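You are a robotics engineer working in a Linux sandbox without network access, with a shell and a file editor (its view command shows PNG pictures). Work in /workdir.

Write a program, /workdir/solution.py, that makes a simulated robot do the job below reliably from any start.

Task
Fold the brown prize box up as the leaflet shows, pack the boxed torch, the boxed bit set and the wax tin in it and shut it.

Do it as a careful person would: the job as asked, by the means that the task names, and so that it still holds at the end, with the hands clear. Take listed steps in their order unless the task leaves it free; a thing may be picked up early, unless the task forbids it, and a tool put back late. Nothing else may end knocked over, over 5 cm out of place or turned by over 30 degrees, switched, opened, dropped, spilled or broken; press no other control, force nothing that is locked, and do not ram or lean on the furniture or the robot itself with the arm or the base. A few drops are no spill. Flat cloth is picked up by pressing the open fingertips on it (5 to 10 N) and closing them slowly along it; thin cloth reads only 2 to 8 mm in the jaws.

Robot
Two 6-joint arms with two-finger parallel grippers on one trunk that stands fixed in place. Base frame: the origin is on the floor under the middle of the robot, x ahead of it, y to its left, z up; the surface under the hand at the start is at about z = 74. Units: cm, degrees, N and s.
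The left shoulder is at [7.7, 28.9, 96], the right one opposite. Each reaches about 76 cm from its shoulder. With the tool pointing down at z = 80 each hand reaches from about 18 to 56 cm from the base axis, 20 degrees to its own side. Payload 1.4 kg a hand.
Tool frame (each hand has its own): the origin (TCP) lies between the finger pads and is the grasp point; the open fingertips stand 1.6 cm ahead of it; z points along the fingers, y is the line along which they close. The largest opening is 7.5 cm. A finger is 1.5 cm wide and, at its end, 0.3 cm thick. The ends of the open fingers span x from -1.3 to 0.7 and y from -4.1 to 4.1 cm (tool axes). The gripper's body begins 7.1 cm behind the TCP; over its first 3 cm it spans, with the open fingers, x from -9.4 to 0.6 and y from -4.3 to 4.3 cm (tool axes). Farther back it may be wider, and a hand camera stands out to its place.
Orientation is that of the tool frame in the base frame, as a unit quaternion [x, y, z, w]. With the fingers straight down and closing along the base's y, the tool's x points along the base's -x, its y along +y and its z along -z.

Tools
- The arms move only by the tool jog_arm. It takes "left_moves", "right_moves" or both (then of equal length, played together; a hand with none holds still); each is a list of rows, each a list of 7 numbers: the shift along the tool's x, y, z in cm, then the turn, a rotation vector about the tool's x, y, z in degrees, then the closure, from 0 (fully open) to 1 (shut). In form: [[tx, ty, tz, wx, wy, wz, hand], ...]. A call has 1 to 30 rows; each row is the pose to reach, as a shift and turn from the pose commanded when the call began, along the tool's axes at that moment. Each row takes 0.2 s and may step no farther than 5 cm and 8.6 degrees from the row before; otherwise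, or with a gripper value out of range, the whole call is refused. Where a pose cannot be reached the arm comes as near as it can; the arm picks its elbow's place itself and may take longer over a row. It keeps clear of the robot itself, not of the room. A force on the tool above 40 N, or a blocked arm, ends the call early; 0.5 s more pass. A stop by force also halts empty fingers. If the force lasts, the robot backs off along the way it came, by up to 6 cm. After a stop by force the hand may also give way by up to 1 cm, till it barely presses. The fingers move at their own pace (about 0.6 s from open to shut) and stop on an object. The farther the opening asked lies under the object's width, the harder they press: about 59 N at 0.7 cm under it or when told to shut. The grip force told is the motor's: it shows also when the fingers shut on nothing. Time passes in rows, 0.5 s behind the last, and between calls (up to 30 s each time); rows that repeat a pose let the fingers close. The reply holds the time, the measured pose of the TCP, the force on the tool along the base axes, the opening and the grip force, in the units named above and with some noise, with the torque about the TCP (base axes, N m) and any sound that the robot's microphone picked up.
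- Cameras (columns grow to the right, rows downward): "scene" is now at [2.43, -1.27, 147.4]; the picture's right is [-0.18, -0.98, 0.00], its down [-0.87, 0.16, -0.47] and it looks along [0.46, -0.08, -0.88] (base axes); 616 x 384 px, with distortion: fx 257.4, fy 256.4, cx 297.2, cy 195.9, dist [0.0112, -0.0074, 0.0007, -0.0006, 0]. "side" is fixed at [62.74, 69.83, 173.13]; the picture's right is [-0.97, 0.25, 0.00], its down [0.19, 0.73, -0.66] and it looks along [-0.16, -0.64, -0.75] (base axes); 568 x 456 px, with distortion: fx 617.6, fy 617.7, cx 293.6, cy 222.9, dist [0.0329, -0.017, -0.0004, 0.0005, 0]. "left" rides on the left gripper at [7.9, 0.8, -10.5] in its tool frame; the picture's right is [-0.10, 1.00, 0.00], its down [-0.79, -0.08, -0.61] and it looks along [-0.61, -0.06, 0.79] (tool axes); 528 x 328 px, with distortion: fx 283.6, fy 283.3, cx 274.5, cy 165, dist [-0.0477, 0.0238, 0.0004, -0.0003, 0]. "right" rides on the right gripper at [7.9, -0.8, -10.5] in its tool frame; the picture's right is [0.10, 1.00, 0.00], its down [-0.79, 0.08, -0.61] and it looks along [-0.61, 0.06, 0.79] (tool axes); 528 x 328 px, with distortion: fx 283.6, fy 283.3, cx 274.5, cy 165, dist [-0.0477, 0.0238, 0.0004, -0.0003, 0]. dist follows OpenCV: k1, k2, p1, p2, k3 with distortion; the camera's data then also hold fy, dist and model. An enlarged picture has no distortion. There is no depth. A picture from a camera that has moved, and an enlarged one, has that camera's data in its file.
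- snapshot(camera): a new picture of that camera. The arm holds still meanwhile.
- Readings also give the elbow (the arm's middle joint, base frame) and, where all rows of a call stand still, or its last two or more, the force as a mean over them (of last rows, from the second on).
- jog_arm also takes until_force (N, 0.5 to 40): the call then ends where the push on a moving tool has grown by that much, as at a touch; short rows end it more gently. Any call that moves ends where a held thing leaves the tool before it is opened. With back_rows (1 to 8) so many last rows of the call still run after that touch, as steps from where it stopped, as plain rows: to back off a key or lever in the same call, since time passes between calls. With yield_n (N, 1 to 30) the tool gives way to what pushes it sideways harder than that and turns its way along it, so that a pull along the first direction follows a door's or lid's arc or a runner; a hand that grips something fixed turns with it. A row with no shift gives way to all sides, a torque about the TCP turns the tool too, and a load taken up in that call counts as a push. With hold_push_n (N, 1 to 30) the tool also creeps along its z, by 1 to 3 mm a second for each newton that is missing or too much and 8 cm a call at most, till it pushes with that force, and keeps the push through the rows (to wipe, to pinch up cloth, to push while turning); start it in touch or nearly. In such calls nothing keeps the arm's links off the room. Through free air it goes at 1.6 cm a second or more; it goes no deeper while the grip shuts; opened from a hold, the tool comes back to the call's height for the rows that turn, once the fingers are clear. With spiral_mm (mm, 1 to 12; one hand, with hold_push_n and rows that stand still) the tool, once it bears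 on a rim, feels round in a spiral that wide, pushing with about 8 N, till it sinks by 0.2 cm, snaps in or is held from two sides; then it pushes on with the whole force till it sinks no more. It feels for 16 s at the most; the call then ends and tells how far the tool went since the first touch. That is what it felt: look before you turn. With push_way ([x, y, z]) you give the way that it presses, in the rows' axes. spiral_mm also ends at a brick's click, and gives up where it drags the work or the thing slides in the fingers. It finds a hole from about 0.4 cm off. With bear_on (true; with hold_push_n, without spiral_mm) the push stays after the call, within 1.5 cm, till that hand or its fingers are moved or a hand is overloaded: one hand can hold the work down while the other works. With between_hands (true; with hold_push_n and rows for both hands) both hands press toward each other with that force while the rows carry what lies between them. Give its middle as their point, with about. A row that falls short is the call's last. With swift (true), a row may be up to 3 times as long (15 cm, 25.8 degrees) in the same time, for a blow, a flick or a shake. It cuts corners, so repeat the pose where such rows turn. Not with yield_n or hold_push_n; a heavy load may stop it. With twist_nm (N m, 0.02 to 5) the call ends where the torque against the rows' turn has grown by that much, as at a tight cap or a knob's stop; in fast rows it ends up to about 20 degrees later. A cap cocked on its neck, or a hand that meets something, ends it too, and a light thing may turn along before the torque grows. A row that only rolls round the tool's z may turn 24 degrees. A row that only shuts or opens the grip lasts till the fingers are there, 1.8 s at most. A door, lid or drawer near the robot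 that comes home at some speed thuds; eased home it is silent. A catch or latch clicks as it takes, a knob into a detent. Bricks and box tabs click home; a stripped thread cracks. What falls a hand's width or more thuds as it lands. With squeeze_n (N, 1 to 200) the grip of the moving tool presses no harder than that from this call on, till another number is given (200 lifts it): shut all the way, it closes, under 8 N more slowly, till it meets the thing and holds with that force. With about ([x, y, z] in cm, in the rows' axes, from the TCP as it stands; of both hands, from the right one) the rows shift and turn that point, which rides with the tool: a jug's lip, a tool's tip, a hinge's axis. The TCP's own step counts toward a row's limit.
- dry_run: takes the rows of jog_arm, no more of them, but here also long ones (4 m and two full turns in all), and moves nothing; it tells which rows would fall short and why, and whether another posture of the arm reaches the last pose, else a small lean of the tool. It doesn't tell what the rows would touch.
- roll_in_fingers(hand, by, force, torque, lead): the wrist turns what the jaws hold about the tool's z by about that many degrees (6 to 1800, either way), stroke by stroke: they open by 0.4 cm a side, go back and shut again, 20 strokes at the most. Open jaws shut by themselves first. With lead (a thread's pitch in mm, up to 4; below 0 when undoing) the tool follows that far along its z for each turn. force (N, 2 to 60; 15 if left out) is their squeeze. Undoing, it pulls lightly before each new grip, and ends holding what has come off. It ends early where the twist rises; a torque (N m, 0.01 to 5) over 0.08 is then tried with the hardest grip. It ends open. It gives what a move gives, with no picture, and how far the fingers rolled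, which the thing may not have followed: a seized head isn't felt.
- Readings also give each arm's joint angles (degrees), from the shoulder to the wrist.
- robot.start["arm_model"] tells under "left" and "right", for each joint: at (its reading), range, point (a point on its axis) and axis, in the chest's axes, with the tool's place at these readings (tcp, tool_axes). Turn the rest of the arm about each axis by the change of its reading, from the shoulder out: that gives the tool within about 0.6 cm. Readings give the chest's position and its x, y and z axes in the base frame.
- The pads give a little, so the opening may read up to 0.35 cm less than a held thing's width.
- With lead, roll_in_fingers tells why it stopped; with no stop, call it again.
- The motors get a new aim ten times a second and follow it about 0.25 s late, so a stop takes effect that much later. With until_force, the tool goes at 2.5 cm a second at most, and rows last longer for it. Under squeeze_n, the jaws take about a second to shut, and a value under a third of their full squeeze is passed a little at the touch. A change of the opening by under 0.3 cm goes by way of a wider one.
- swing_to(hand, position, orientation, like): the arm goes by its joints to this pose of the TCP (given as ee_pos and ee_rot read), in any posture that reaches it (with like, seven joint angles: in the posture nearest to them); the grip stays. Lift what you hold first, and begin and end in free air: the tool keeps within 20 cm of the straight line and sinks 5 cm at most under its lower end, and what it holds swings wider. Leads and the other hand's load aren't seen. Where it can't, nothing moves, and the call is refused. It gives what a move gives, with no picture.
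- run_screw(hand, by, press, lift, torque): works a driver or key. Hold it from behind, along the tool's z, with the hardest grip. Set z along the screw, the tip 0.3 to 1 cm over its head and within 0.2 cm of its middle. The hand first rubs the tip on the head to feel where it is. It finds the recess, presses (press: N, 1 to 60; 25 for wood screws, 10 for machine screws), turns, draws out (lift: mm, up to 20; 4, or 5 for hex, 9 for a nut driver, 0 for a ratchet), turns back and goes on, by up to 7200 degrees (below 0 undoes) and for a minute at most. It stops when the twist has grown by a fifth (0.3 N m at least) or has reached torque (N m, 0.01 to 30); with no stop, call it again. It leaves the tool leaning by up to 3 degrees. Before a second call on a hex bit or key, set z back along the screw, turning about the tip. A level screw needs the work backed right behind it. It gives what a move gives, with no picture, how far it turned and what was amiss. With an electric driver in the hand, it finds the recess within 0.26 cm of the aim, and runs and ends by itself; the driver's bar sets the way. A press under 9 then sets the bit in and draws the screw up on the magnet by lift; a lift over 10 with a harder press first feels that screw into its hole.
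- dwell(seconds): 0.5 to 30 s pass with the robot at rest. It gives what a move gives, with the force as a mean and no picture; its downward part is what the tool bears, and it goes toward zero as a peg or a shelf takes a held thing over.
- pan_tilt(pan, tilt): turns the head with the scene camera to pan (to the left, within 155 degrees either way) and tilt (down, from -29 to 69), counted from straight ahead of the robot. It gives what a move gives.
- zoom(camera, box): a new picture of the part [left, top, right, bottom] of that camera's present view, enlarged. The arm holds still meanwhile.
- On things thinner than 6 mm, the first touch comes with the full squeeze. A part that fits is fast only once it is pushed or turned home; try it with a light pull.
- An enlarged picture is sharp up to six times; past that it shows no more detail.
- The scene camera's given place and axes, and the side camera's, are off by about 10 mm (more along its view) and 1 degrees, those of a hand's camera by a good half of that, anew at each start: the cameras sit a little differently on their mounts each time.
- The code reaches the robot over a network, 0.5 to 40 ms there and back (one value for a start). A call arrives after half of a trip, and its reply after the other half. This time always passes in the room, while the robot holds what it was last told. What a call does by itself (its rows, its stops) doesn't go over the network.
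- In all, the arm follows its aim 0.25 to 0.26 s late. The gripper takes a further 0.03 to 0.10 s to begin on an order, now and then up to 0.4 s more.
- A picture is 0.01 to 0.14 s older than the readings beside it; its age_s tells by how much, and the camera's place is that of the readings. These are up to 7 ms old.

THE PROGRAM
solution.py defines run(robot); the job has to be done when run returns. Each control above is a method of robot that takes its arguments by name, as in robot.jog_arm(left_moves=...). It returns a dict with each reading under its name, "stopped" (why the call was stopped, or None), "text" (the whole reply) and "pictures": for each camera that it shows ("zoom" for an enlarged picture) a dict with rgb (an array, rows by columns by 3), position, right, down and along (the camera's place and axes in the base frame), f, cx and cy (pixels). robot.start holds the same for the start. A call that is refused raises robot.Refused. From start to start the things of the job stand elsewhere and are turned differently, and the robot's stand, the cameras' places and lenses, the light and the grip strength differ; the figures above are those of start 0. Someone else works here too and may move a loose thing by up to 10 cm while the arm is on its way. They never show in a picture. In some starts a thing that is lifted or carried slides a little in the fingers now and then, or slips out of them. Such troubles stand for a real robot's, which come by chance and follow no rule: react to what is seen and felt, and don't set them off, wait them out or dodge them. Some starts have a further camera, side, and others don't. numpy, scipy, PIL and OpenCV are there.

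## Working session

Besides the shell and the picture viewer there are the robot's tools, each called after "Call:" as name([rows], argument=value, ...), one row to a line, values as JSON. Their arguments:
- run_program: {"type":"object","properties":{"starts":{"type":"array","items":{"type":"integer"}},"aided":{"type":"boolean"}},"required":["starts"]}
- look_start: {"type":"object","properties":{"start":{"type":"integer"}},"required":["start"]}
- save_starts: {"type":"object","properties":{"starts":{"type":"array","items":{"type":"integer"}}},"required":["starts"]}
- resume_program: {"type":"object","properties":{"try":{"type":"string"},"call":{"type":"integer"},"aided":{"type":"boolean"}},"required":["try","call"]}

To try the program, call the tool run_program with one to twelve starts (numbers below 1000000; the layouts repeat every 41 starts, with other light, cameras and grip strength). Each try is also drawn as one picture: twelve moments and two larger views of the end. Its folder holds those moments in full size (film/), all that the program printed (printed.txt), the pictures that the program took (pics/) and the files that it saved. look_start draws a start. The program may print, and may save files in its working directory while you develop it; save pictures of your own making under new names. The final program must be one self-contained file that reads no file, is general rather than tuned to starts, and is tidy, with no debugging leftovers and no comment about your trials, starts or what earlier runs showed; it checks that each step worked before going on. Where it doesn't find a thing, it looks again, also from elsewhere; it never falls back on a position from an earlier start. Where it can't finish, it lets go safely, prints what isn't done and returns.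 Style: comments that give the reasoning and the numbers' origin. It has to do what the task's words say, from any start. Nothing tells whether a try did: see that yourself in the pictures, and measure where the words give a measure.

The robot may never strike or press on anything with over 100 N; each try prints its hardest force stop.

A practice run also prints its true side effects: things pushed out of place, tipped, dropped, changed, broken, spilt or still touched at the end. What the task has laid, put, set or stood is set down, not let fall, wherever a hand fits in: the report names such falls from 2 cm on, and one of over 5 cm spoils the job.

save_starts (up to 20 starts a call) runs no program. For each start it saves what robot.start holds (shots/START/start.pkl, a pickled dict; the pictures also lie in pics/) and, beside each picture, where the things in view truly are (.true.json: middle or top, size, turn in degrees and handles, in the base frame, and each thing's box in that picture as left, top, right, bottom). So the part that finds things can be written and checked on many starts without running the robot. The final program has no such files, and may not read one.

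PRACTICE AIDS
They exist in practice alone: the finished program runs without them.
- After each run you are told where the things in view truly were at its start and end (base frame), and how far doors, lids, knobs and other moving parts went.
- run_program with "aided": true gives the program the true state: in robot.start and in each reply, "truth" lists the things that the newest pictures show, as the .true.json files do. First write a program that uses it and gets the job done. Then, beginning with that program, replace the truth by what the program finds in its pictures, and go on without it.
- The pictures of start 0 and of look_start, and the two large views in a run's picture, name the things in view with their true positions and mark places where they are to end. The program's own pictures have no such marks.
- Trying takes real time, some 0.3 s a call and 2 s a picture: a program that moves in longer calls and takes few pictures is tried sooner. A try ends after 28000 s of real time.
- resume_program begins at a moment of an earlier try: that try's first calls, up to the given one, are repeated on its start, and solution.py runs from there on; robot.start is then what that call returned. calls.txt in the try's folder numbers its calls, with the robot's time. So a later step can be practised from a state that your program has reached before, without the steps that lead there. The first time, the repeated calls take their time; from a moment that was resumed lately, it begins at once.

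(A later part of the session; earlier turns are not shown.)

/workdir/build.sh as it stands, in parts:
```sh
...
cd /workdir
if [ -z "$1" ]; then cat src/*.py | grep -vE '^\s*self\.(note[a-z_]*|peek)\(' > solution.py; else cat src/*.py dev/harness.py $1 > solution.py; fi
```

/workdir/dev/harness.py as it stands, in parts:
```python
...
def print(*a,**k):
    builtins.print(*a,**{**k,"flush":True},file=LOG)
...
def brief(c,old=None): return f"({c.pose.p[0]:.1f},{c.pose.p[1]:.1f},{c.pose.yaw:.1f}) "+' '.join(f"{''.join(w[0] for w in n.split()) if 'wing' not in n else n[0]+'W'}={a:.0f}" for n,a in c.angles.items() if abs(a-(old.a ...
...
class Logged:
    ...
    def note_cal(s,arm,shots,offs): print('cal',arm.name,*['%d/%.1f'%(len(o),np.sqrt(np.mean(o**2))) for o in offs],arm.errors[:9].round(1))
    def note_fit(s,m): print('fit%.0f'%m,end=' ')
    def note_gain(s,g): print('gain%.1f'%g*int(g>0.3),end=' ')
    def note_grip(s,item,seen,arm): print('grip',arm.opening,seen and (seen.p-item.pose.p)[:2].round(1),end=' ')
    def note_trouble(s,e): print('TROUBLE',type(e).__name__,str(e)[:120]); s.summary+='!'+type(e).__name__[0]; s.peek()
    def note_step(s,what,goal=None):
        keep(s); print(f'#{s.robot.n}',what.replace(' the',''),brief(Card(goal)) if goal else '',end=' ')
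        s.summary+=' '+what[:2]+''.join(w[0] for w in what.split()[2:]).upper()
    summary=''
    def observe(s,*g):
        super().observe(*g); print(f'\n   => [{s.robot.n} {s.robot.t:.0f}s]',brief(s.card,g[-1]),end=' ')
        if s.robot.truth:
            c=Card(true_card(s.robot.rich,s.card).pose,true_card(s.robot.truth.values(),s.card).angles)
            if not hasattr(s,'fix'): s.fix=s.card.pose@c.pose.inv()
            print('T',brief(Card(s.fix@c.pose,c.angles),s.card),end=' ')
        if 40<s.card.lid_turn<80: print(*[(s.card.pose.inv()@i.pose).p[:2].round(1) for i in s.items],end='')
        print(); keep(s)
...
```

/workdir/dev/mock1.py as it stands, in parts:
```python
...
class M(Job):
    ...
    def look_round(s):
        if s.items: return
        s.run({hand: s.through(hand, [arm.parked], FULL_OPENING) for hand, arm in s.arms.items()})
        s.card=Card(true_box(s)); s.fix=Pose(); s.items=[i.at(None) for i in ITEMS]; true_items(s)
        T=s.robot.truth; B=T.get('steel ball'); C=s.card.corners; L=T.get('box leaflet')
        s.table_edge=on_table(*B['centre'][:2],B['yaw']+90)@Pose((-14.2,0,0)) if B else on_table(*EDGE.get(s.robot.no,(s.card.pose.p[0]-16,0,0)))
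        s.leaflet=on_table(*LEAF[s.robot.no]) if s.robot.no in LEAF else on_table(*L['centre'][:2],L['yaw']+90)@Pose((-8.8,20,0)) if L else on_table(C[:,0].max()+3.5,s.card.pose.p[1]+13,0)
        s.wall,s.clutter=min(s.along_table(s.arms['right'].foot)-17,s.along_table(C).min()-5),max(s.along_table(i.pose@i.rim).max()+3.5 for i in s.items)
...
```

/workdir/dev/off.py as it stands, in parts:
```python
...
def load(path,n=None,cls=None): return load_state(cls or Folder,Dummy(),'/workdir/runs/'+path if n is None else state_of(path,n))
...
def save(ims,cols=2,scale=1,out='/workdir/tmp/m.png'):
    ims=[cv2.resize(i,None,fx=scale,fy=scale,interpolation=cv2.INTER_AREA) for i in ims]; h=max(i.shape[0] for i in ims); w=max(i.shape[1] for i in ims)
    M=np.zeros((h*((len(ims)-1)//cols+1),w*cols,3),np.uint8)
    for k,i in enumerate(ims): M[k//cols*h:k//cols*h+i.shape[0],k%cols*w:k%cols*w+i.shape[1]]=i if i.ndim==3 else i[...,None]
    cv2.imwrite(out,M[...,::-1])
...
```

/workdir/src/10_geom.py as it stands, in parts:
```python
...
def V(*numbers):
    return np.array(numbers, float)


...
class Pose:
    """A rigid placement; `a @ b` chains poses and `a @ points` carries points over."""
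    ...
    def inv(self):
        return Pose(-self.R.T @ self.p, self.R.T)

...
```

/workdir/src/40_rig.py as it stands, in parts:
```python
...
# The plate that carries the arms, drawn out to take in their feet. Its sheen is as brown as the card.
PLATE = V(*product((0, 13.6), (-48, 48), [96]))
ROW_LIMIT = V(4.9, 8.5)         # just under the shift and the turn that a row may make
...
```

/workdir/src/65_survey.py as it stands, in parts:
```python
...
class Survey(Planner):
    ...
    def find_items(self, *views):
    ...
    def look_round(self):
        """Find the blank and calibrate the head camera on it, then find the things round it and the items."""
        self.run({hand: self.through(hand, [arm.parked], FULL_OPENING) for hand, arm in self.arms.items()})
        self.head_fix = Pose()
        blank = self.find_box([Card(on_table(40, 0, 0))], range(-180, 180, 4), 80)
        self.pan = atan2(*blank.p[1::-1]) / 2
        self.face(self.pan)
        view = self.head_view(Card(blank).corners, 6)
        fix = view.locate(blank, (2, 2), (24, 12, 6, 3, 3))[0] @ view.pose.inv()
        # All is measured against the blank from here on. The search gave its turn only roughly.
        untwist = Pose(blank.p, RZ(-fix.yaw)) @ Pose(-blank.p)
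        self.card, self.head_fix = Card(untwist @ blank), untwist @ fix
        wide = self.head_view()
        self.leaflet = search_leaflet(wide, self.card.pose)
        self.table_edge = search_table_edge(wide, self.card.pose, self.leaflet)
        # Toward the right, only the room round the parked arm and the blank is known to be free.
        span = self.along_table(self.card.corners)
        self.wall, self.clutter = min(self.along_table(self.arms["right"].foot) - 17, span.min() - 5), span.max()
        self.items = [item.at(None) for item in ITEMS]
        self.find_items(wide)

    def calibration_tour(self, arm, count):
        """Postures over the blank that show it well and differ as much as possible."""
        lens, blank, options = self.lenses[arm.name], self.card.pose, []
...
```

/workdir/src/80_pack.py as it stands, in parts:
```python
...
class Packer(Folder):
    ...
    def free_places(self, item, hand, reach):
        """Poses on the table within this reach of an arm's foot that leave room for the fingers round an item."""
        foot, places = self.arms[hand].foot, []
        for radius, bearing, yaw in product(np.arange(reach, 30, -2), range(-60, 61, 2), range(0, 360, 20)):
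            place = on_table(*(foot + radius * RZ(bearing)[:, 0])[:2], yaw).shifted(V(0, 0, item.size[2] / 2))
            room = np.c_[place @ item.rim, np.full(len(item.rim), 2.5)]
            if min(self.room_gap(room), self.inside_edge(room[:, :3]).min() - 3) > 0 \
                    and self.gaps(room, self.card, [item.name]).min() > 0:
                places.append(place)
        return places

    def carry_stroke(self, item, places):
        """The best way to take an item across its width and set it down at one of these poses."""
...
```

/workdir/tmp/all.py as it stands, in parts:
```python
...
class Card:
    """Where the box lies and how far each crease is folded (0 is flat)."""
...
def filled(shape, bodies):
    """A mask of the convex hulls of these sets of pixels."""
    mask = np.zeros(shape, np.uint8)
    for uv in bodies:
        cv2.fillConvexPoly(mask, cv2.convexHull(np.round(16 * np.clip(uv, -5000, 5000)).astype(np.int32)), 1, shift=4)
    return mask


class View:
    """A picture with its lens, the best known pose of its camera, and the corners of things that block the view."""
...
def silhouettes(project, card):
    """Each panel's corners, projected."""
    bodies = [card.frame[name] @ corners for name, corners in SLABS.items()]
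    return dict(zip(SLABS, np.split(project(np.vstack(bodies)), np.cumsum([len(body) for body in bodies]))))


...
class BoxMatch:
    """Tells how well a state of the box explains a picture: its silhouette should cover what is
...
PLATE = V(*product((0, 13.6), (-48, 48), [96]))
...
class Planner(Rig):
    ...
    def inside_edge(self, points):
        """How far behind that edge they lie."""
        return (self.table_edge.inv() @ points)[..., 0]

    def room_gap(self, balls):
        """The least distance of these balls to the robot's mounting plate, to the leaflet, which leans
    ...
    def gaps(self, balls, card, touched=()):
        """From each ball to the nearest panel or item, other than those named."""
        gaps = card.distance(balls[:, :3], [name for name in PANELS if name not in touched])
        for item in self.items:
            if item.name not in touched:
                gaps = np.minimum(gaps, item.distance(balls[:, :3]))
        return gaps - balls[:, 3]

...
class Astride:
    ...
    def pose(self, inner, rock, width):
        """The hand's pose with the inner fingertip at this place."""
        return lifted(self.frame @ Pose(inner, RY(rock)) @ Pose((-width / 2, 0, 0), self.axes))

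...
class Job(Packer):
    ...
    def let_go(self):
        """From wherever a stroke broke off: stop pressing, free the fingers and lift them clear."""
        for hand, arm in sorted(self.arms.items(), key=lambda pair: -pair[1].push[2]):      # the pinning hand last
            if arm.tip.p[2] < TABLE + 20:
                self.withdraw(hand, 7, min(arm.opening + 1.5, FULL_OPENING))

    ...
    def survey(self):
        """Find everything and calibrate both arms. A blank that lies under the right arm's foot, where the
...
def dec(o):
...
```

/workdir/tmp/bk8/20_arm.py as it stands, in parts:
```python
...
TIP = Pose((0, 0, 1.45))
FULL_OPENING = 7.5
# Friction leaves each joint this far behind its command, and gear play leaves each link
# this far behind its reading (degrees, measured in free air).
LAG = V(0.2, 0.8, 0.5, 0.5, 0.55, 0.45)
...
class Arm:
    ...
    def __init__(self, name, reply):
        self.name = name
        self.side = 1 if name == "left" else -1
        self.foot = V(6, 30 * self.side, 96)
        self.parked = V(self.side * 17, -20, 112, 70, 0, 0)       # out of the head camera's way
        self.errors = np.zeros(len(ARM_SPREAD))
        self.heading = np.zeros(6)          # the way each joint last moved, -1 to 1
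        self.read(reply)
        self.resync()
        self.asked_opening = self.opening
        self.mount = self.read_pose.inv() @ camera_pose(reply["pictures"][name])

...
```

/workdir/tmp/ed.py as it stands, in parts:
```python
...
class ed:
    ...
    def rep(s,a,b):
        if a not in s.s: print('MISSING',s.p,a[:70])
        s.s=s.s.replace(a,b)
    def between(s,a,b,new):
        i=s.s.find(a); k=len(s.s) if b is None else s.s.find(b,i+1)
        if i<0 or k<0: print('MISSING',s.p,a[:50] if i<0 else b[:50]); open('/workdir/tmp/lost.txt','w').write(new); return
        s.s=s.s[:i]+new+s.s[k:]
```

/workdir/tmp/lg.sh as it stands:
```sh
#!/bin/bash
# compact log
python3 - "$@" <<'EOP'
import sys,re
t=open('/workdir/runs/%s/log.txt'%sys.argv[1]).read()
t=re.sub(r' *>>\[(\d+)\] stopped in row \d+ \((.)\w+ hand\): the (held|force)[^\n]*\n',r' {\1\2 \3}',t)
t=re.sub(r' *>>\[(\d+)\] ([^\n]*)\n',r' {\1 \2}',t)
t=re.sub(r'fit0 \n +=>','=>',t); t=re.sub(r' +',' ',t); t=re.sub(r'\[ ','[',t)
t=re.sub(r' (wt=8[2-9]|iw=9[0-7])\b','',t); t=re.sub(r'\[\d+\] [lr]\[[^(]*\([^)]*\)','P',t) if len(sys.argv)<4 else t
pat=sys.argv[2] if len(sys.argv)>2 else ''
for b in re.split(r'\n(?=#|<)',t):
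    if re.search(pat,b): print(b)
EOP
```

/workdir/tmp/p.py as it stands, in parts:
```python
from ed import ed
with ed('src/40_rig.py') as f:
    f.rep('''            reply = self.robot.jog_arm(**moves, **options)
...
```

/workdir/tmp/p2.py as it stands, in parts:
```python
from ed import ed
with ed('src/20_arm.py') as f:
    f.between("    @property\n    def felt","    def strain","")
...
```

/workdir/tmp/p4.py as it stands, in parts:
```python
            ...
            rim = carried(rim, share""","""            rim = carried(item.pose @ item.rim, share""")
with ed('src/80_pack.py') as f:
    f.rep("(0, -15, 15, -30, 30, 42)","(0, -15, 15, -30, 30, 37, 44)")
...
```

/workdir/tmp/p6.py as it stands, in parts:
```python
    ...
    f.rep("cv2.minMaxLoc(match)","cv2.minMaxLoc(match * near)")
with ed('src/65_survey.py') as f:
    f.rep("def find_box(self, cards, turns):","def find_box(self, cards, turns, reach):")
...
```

```bash
cd /workdir && PYTHONPATH=tmp python - <<'EOF'
from ed import ed
with ed('src/80_pack.py') as f:
    f.between('''            room = np.c_[place @ item.rim''','''                places.append(place)
        return places

    def carry_stroke''','''            rim = place @ item.rim
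            balls = np.c_[rim, np.zeros(len(rim))]
            room = min(self.room_gap(balls), self.inside_edge(rim).min(), -(self.leaflet.inv() @ rim)[:, 0].max())
            if room > 2.5 and self.gaps(balls, self.card, [item.name]).min() > 2.5:
''')
EOF
cat > dev/s1.py <<'EOF'
class Dev(Logged,Job): pass
def script(robot):
    job=Dev(robot)
    try: job.survey(); print('room',job.leaflet.p,job.leaflet.yaw,job.table_edge.p,job.table_edge.yaw,job.wall,job.clutter)
    except (Trouble,robot.Refused) as e: job.summary+=' GAVE UP '+str(e); job.let_go()
    finally: builtins.print(job.summary)
EOF
PYTHONPATH=tmp python - <<'EOF'
from ed import ed
with ed('dev/harness.py') as f:
    f.rep("    summary=''\n","    summary=''\n    def look_round(s):\n        vars(s).pop('fix',0); super().look_round(); print('look',brief(s.card),'leaf',brief(Card(s.leaflet)),'edge',brief(Card(s.table_edge)),'%.0f %.0f'%(s.wall,s.clutter))\n")
EOF
bash build.sh dev/s1.py; OMP_NUM_THREADS=1 timeout 200 python dev/mock1.py 29
```

```text
29 e33 cal cal (47,-16,0)l9 beNSr2 (41,-14,-4)l9 beFFE!the_hands_ha (41,-16,4)l10 crIW!the_hands_ha (41,-14,-4)l9 (41,-8,16)r10 paBTl1/68 T810 cpu53
```

Call:
run_program(starts=[9,21], aided=true)

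```text
start 9: the program ran to its end; ended at 223 s after 133 calls; force stops 0; side effects: none; picture: runs/095_start9/film.png
truly, at the start (base frame, cm): brown prize box middle [31.5, -35.4, 74.1], turned 131.0 degrees; boxed torch middle [65.2, -20.0, 75.3], turned -86.0 degrees; brown prize box inside top [31.4, -35.5, 74.3], turned 131.0 degrees; boxed bit set middle [53.9, -22.5, 75.0], turned 162.0 degrees; wax tin middle [41.9, -9.8, 75.0], turned 122.0 degrees; brown prize box back wall middle [24.2, -41.8, 74.1], turned to -0.0 degrees (shut 90.0, open 0.0); brown prize box right back ear middle [17.2, -33.7, 74.1], turned to 0.0 degrees (shut 90.0, open 0.0); brown prize box right side middle [24.4, -27.3, 74.1], turned to 0.0 degrees (shut 90.0, open 0.0); brown prize box lid middle [17.3, -47.9, 74.1], turned to 0.0 degrees (shut 90.0, open 0.0); brown prize box left back ear middle [31.3, -49.8, 74.1], turned to 0.0 degrees (shut 90.0, open 0.0); brown prize box front wall middle [38.8, -29.0, 74.1], turned to -0.0 degrees (shut 90.0, open 0.0); brown prize box left side middle [38.6, -43.4, 74.1], turned to 0.0 degrees (shut 90.0, open 0.0); brown prize box right front ear middle [31.9, -20.8, 74.1], turned to -0.0 degrees (shut 90.0, open 0.0); brown prize box wall top middle [40.6, -27.4, 74.1], turned to 0.0 degrees (shut 90.0, open 0.0); brown prize box left lid wing middle [23.5, -55.4, 74.1], turned to 0.0 degrees (shut 90.0, open 0.0); brown prize box inner wall middle [42.4, -25.8, 74.1], turned to 0.0 degrees (shut 90.0, open 0.0)
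truly, at the end (base frame, cm): brown prize box middle [40.5, -19.5, 74.1], turned 142.0 degrees; boxed torch middle [65.2, -20.0, 75.3], turned -86.0 degrees; brown prize box inside top [40.4, -19.6, 74.3], turned 142.0 degrees; boxed bit set middle [56.1, -25.8, 75.0], turned 73.0 degrees; wax tin middle [58.3, -13.9, 75.0], turned 103.0 degrees; brown prize box lid middle [28.7, -34.3, 74.2], turned to -0.1 degrees (shut 90.0, open 0.0); brown prize box lid flap middle [23.3, -41.2, 74.2], turned to 0.0 degrees (shut 90.0, open 0.0); brown prize box right lid wing middle [20.9, -28.5, 74.2], turned to 0.4 degrees (shut 90.0, open 0.0); brown prize box left lid wing middle [36.2, -40.6, 74.2], turned to 0.3 degrees (shut 90.0, open 0.0); brown prize box back wall middle [34.4, -27.1, 74.2], turned to 0.1 degrees (shut 90.0, open 0.0); brown prize box right back ear middle [26.1, -20.4, 74.2], turned to 0.9 degrees (shut 90.0, open 0.0); brown prize box left back ear middle [42.9, -33.7, 74.2], turned to 0.6 degrees (shut 90.0, open 0.0); box leaflet middle [45.6, -54.5, 87.3], turned -139.0 degrees; brown prize box right side middle [32.1, -12.8, 74.2], turned to 0.3 degrees (shut 90.0, open 0.0); brown prize box left side middle [48.9, -26.1, 74.2], turned to 0.4 degrees (shut 90.0, open 0.0); brown prize box front wall middle [46.5, -11.8, 74.2], turned to 0.2 degrees (shut 90.0, open 0.0)
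truly, parts that move: brown prize box back wall turns from 90 (shut) to 0 (open) degrees: -0 at the start, -0 to 0.1 on the way, 0.1 at the end; brown prize box right back ear turns from 90 (shut) to 0 (open) degrees: 0 at the start, 0 to 0.9 on the way, 0.9 at the end; brown prize box right side turns from 90 (shut) to 0 (open) degrees: 0 at the start, 0 to 0.3 on the way, 0.3 at the end; brown prize box lid turns from 90 (shut) to 0 (open) degrees: 0 at the start, -0.1 to 0 on the way, -0.1 at the end; brown prize box left back ear turns from 90 (shut) to 0 (open) degrees: 0 at the start, 0 to 0.6 on the way, 0.6 at the end; brown prize box front wall turns from 90 (shut) to 0 (open) degrees: -0 at the start, -0 to 0.2 on the way, 0.2 at the end; brown prize box left side turns from 90 (shut) to 0 (open) degrees: 0 at the start, 0 to 0.4 on the way, 0.4 at the end; brown prize box right front ear turns from 90 (shut) to 0 (open) degrees: -0 at the start, -0 to -0 on the way, -0 at the end
 fe fe fe
end call 133 t 222.6 cpu 20

start 21: the program ran to its end; ended at 233 s after 142 calls; force stops 0; side effects: none; picture: runs/095_start21/film.png
truly, at the start (base frame, cm): brown prize box middle [26.7, -31.7, 74.1], turned 155.0 degrees; boxed torch middle [63.3, -27.1, 75.3], turned 128.0 degrees; brown prize box inside top [26.6, -31.9, 74.3], turned 155.0 degrees; boxed bit set middle [44.1, -11.5, 75.0], turned 61.0 degrees; wax tin middle [52.7, -8.2, 75.0], turned -16.0 degrees; brown prize box left back ear middle [32.3, -45.0, 74.1], turned to 0.0 degrees (shut 90.0, open 0.0); brown prize box left side middle [36.4, -36.2, 74.1], turned to 0.0 degrees (shut 90.0, open 0.0); box leaflet middle [49.3, -50.0, 87.3], turned -133.0 degrees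; brown prize box back wall middle [22.6, -40.6, 74.1], turned to -0.0 degrees (shut 90.0, open 0.0); brown prize box left lid wing middle [27.5, -53.3, 74.1], turned to 0.0 degrees (shut 90.0, open 0.0); brown prize box lid middle [18.7, -48.9, 74.1], turned to 0.0 degrees (shut 90.0, open 0.0); brown prize box left front ear middle [40.5, -27.2, 74.1], turned to -0.0 degrees (shut 90.0, open 0.0); brown prize box front wall middle [30.7, -22.9, 74.1], turned to -0.0 degrees (shut 90.0, open 0.0); brown prize box right back ear middle [12.9, -36.0, 74.1], turned to 0.0 degrees (shut 90.0, open 0.0); brown prize box inner wall middle [32.7, -18.6, 74.1], turned to 0.0 degrees (shut 90.0, open 0.0); brown prize box wall top middle [31.7, -20.7, 74.1], turned to 0.0 degrees (shut 90.0, open 0.0)
truly, at the end (base frame, cm): brown prize box middle [37.0, -20.0, 74.1], turned 152.0 degrees; boxed torch middle [63.3, -27.1, 75.3], turned 128.0 degrees; brown prize box inside top [36.9, -20.1, 74.3], turned 152.0 degrees; boxed bit set middle [59.4, -13.8, 75.0], turned -18.0 degrees; wax tin middle [54.9, -20.7, 75.0], turned 8.0 degrees; brown prize box lid middle [28.0, -36.6, 74.2], turned to -0.1 degrees (shut 90.0, open 0.0); brown prize box right lid wing middle [19.3, -32.3, 74.2], turned to 0.0 degrees (shut 90.0, open 0.0); brown prize box lid flap middle [23.9, -44.3, 74.1], turned to 0.0 degrees (shut 90.0, open 0.0); brown prize box back wall middle [32.4, -28.5, 74.2], turned to 0.1 degrees (shut 90.0, open 0.0); brown prize box left lid wing middle [36.5, -41.5, 74.2], turned to 0.0 degrees (shut 90.0, open 0.0); brown prize box right back ear middle [23.0, -23.4, 74.2], turned to 0.5 degrees (shut 90.0, open 0.0); brown prize box left back ear middle [41.8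, -33.6, 74.2], turned to 0.5 degrees (shut 90.0, open 0.0); box leaflet middle [49.3, -50.0, 87.3], turned -133.0 degrees; brown prize box right side middle [27.6, -14.9, 74.2], turned to 0.5 degrees (shut 90.0, open 0.0); brown prize box left side middle [46.5, -25.1, 74.2], turned to 0.6 degrees (shut 90.0, open 0.0); brown prize box front wall middle [41.7, -11.4, 74.2], turned to 0.2 degrees (shut 90.0, open 0.0)
truly, parts that move: brown prize box left back ear turns from 90 (shut) to 0 (open) degrees: 0 at the start, 0 to 0.5 on the way, 0.5 at the end; brown prize box left side turns from 90 (shut) to 0 (open) degrees: 0 at the start, 0 to 0.6 on the way, 0.6 at the end; brown prize box back wall turns from 90 (shut) to 0 (open) degrees: -0 at the start, -0 to 0.1 on the way, 0.1 at the end; brown prize box left lid wing turns from 90 (shut) to 0 (open) degrees: 0 at the start, 0 to 0 on the way, 0 at the end; brown prize box lid turns from 90 (shut) to 0 (open) degrees: 0 at the start, -0.1 to 0 on the way, -0.1 at the end; brown prize box left front ear turns from 90 (shut) to 0 (open) degrees: -0 at the start, -0 to -0 on the way, -0 at the end; brown prize box front wall turns from 90 (shut) to 0 (open) degrees: -0 at the start, -0 to 0.3 on the way, 0.2 at the end; brown prize box right back ear turns from 90 (shut) to 0 (open) degrees: 0 at the start, 0 to 0.5 on the way, 0.5 at the end
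 fe fe fe
end call 142 t 232.4 cpu 23
```

```bash
cd /workdir && bash tmp/lg.sh 095_start9; bash tmp/lg.sh 095_start21
```

```text
look (31.5,-36.5,-48.8) leaf (56.9,-34.4,-50.8) edge (18.3,-23.4,-44.8) -35 42
cal right 114/0.4 90/0.4 110/0.3 123/0.3 95/0.4 86/0.4 83/0.5 73/0.4 71/0.7 79/0.3 69/0.4 [0.1 0.1 1.1 3.4 -0.2 1.5 1.8 -1.2 -0.4]
=> [36 56s] (31.5,-36.7,-48.9) T (31.5,-36.7,-48.9) 
#36 fetch <0.85 r[-13 25]z[2 -2]> grip 4.58 [-0.2 -0.2] P 
=> [49 76s] (31.5,-36.7,-49.1) T (31.5,-36.7,-48.9) 
#49 fetch <0.95 r[4 25]z[0 0]> gain2.0 grip 4.15 [-0.1 -0. ] P 
=> [62 97s] (31.5,-36.7,-49.0) T (31.5,-36.7,-48.9) 
#62 fetch <1.00 r[0 -6]z[0 0]> gain1.9 fit2 
 => [71 112s] (40.4,-20.9,-38.7) l=3 T (40.5,-20.8,-38.6) l=-0 
look (40.5,-21.0,-38.4) leaf (56.1,-34.9,-50.4) edge (30.5,-10.9,-45.4) -48 25
cal left 164/0.6 86/0.4 64/3.7 95/0.4 100/0.5 145/0.3 93/0.5 73/0.5 113/0.4 103/0.3 119/0.3 114/0.5 [0.1 0.1 1.1 0.4 -0.6 1.9 0.8 -1.9 -0.2]
fit9 
 => [105 166s] (40.5,-21.2,-38.7) l=3 T (40.5,-21.2,-38.7) l=-0 
cal right 110/0.9 137/0.5 97/0.5 98/0.6 92/0.6 130/0.5 115/0.8 91/0.5 104/0.6 87/0.4 93/0.3 79/0.6 [-0.2 0. 1.5 2.9 -0.3 1.4 1.7 -1.5 -0.4]
fit8 
 => [133 223s] (40.5,-21.2,-38.5) ns=3 T (40.5,-21.2,-38.7) l=-0 ns=0 
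room [56.09 -34.9 74. ] -50.35196848632161 [30.52 -10.9 74. ] -45.35196848632161 -47.86932987841374 25.07425739306608

look (27.0,-32.5,-24.3) leaf (57.9,-27.8,-42.3) edge (18.1,-24.7,-41.3) -35 41
cal right 123/0.3 83/0.3 70/0.4 74/0.3 112/0.3 91/0.2 59/0.5 85/0.4 121/0.3 64/0.4 68/0.3 135/0.4 [0.1 0. 1.5 0.9 0.5 1. 1.2 -1.1 -0.3]
fit16 fit17 
 => [39 59s] (26.9,-32.6,-24.2) T (26.9,-32.6,-24.2) 
#39 fetch <0.70 r[8 26]z[-1 -5]> grip 4.19 [-0.1 0.1] P 
fit13 fit13 
 => [55 82s] (26.9,-32.6,-24.3) T (26.9,-32.6,-24.2) 
#55 fetch <0.85 r[14 32]z[-3 0]> grip 4.54 [-0.1 -0.2] P 
fit15 fit14 
 => [71 104s] (26.9,-32.6,-24.3) T (26.9,-32.6,-24.2) 
#71 fetch <1.00 r[0 -6]z[0 0]> fit12 
 => [80 122s] (37.1,-20.9,-28.0) bw=3 T (37.2,-20.8,-28.0) bw=0 
look (36.5,-20.5,-27.9) leaf (56.9,-27.8,-41.9) edge (27.3,-11.3,-44.9) -45 27
cal left 149/0.3 151/0.4 94/0.5 139/0.3 103/0.4 98/0.6 148/0.3 184/0.5 118/0.3 151/0.6 159/0.4 90/0.5 [-0.3 -0. 1.5 2.7 2.4 -2.4 0.6 -1.3 -0.4]
fit8 
 => [114 177s] (36.4,-20.6,-28.1) bw=3 l=3 T (36.4,-20.6,-28.1) bw=0 l=-0 
cal right 133/0.4 86/0.2 132/0.3 93/0.6 128/0.3 78/0.5 105/0.6 105/0.3 79/0.8 97/0.5 88/0.8 83/0.6 [-0. 0.1 1.4 0.9 0.5 1. 0.4 -0.9 -0.2]
fit7 
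 => [142 232s] (36.4,-20.6,-28.1) ns=3 T (36.4,-20.6,-28.1) bw=0 l=-0 ns=0 
room [56.89 -27.8 74. ] -41.89063041956165 [27.29 -11.33 74. ] -44.89063041956166 -45.25587462020478 27.058405613634058
```

```bash
cd /workdir && cat > tmp/a.py <<'EOF'
import sys;sys.path.insert(0,'/workdir/dev')
from off import *
def vw(run,n):
    d=pickle.load(open(f'/workdir/runs/{run}/view_{n:04d}.pkl','rb'))
    return View(dict(rgb=d['rgb'],f=d['focal'][0],fy=d['focal'][1],cx=d['centre'][0]+.5,cy=d['centre'][1]+.5,dist=d['dist']),Pose(d['p'],d['R']),[PLATE]*(d['cam']=='scene'))
def st(run,n): return dec(pickle.load(open(f'/workdir/runs/{run}/states.pkl','rb'))[n]['state'])
def show(run,n,m):
    v=vw(run,n); s=st(run,m); M=BoxMatch(v,s['_card'].pose.p,s['table_edge']); mask=filled(M.brown.shape,silhouettes(v.project,s['_card']).values())
    im=v.rgb.copy(); im[(mask>0)&(M.brown<-.5)]=(255,0,0); im[(mask==0)&(M.brown>.5)]=(0,0,255); im[(mask>0)&(M.brown==0)]//=2; return im
if __name__=='__main__': save([show('095_start21',141,142),show('095_start21',70,71),show('095_start9',132,133),show('095_start9',53,53)],2,0.9,'/workdir/tmp/o.png')
EOF
cp tmp/a.py dev/vw.py; ls runs/095_start9/view_005*; OMP_NUM_THREADS=1 python tmp/a.py
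```

```text
runs/095_start9/view_0052.pkl
runs/095_start9/view_0053.pkl
runs/095_start9/view_0057.pkl
```

View /workdir/tmp/o.png

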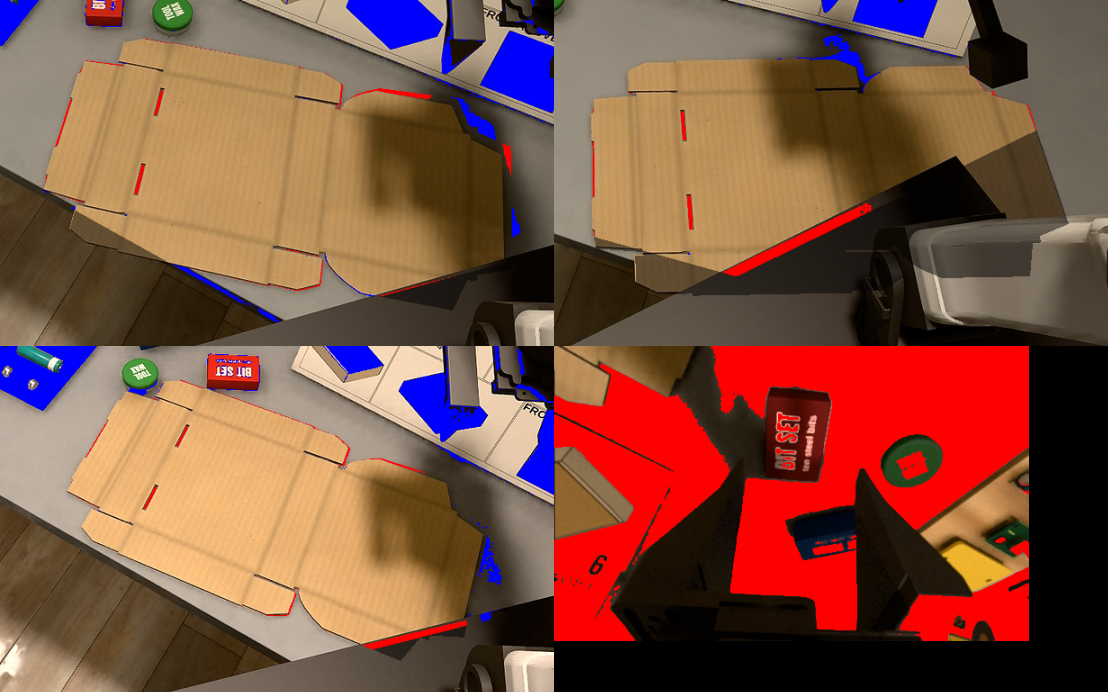

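```bash
cd /workdir && PYTHONPATH=tmp python - <<'EOF'
from ed import ed
with ed('src/40_rig.py') as f: f.rep('(0, 13.6)','(0, 14.6)')
with ed('src/65_survey.py') as f:
    f.rep('''        self.find_items(wide)
''','''        self.find_items(wide)
        for arm in self.arms.values():          # at a table that stands askew, a parked hand must not shade the box
            arm.parked[0] = arm.side * (PARKED_TURN + max(arm.side * self.table_edge.yaw, 0))
''')
with ed('src/20_arm.py') as f:
    f.rep('''        self.parked = V(self.side * 17, -20, 112, 70, 0, 0)       # out of the head camera's way''','''        self.parked = V(self.side * PARKED_TURN, -20, 112, 70, 0, 0)''')
    f.rep('FULL_OPENING = 7.5\n',"FULL_OPENING = 7.5\nPARKED_TURN = 17        # turned outward by this much, an arm is out of the head camera's way\n")
EOF
bash build.sh dev/x.py; python -c "import solution"
```

```text
(no output)
```

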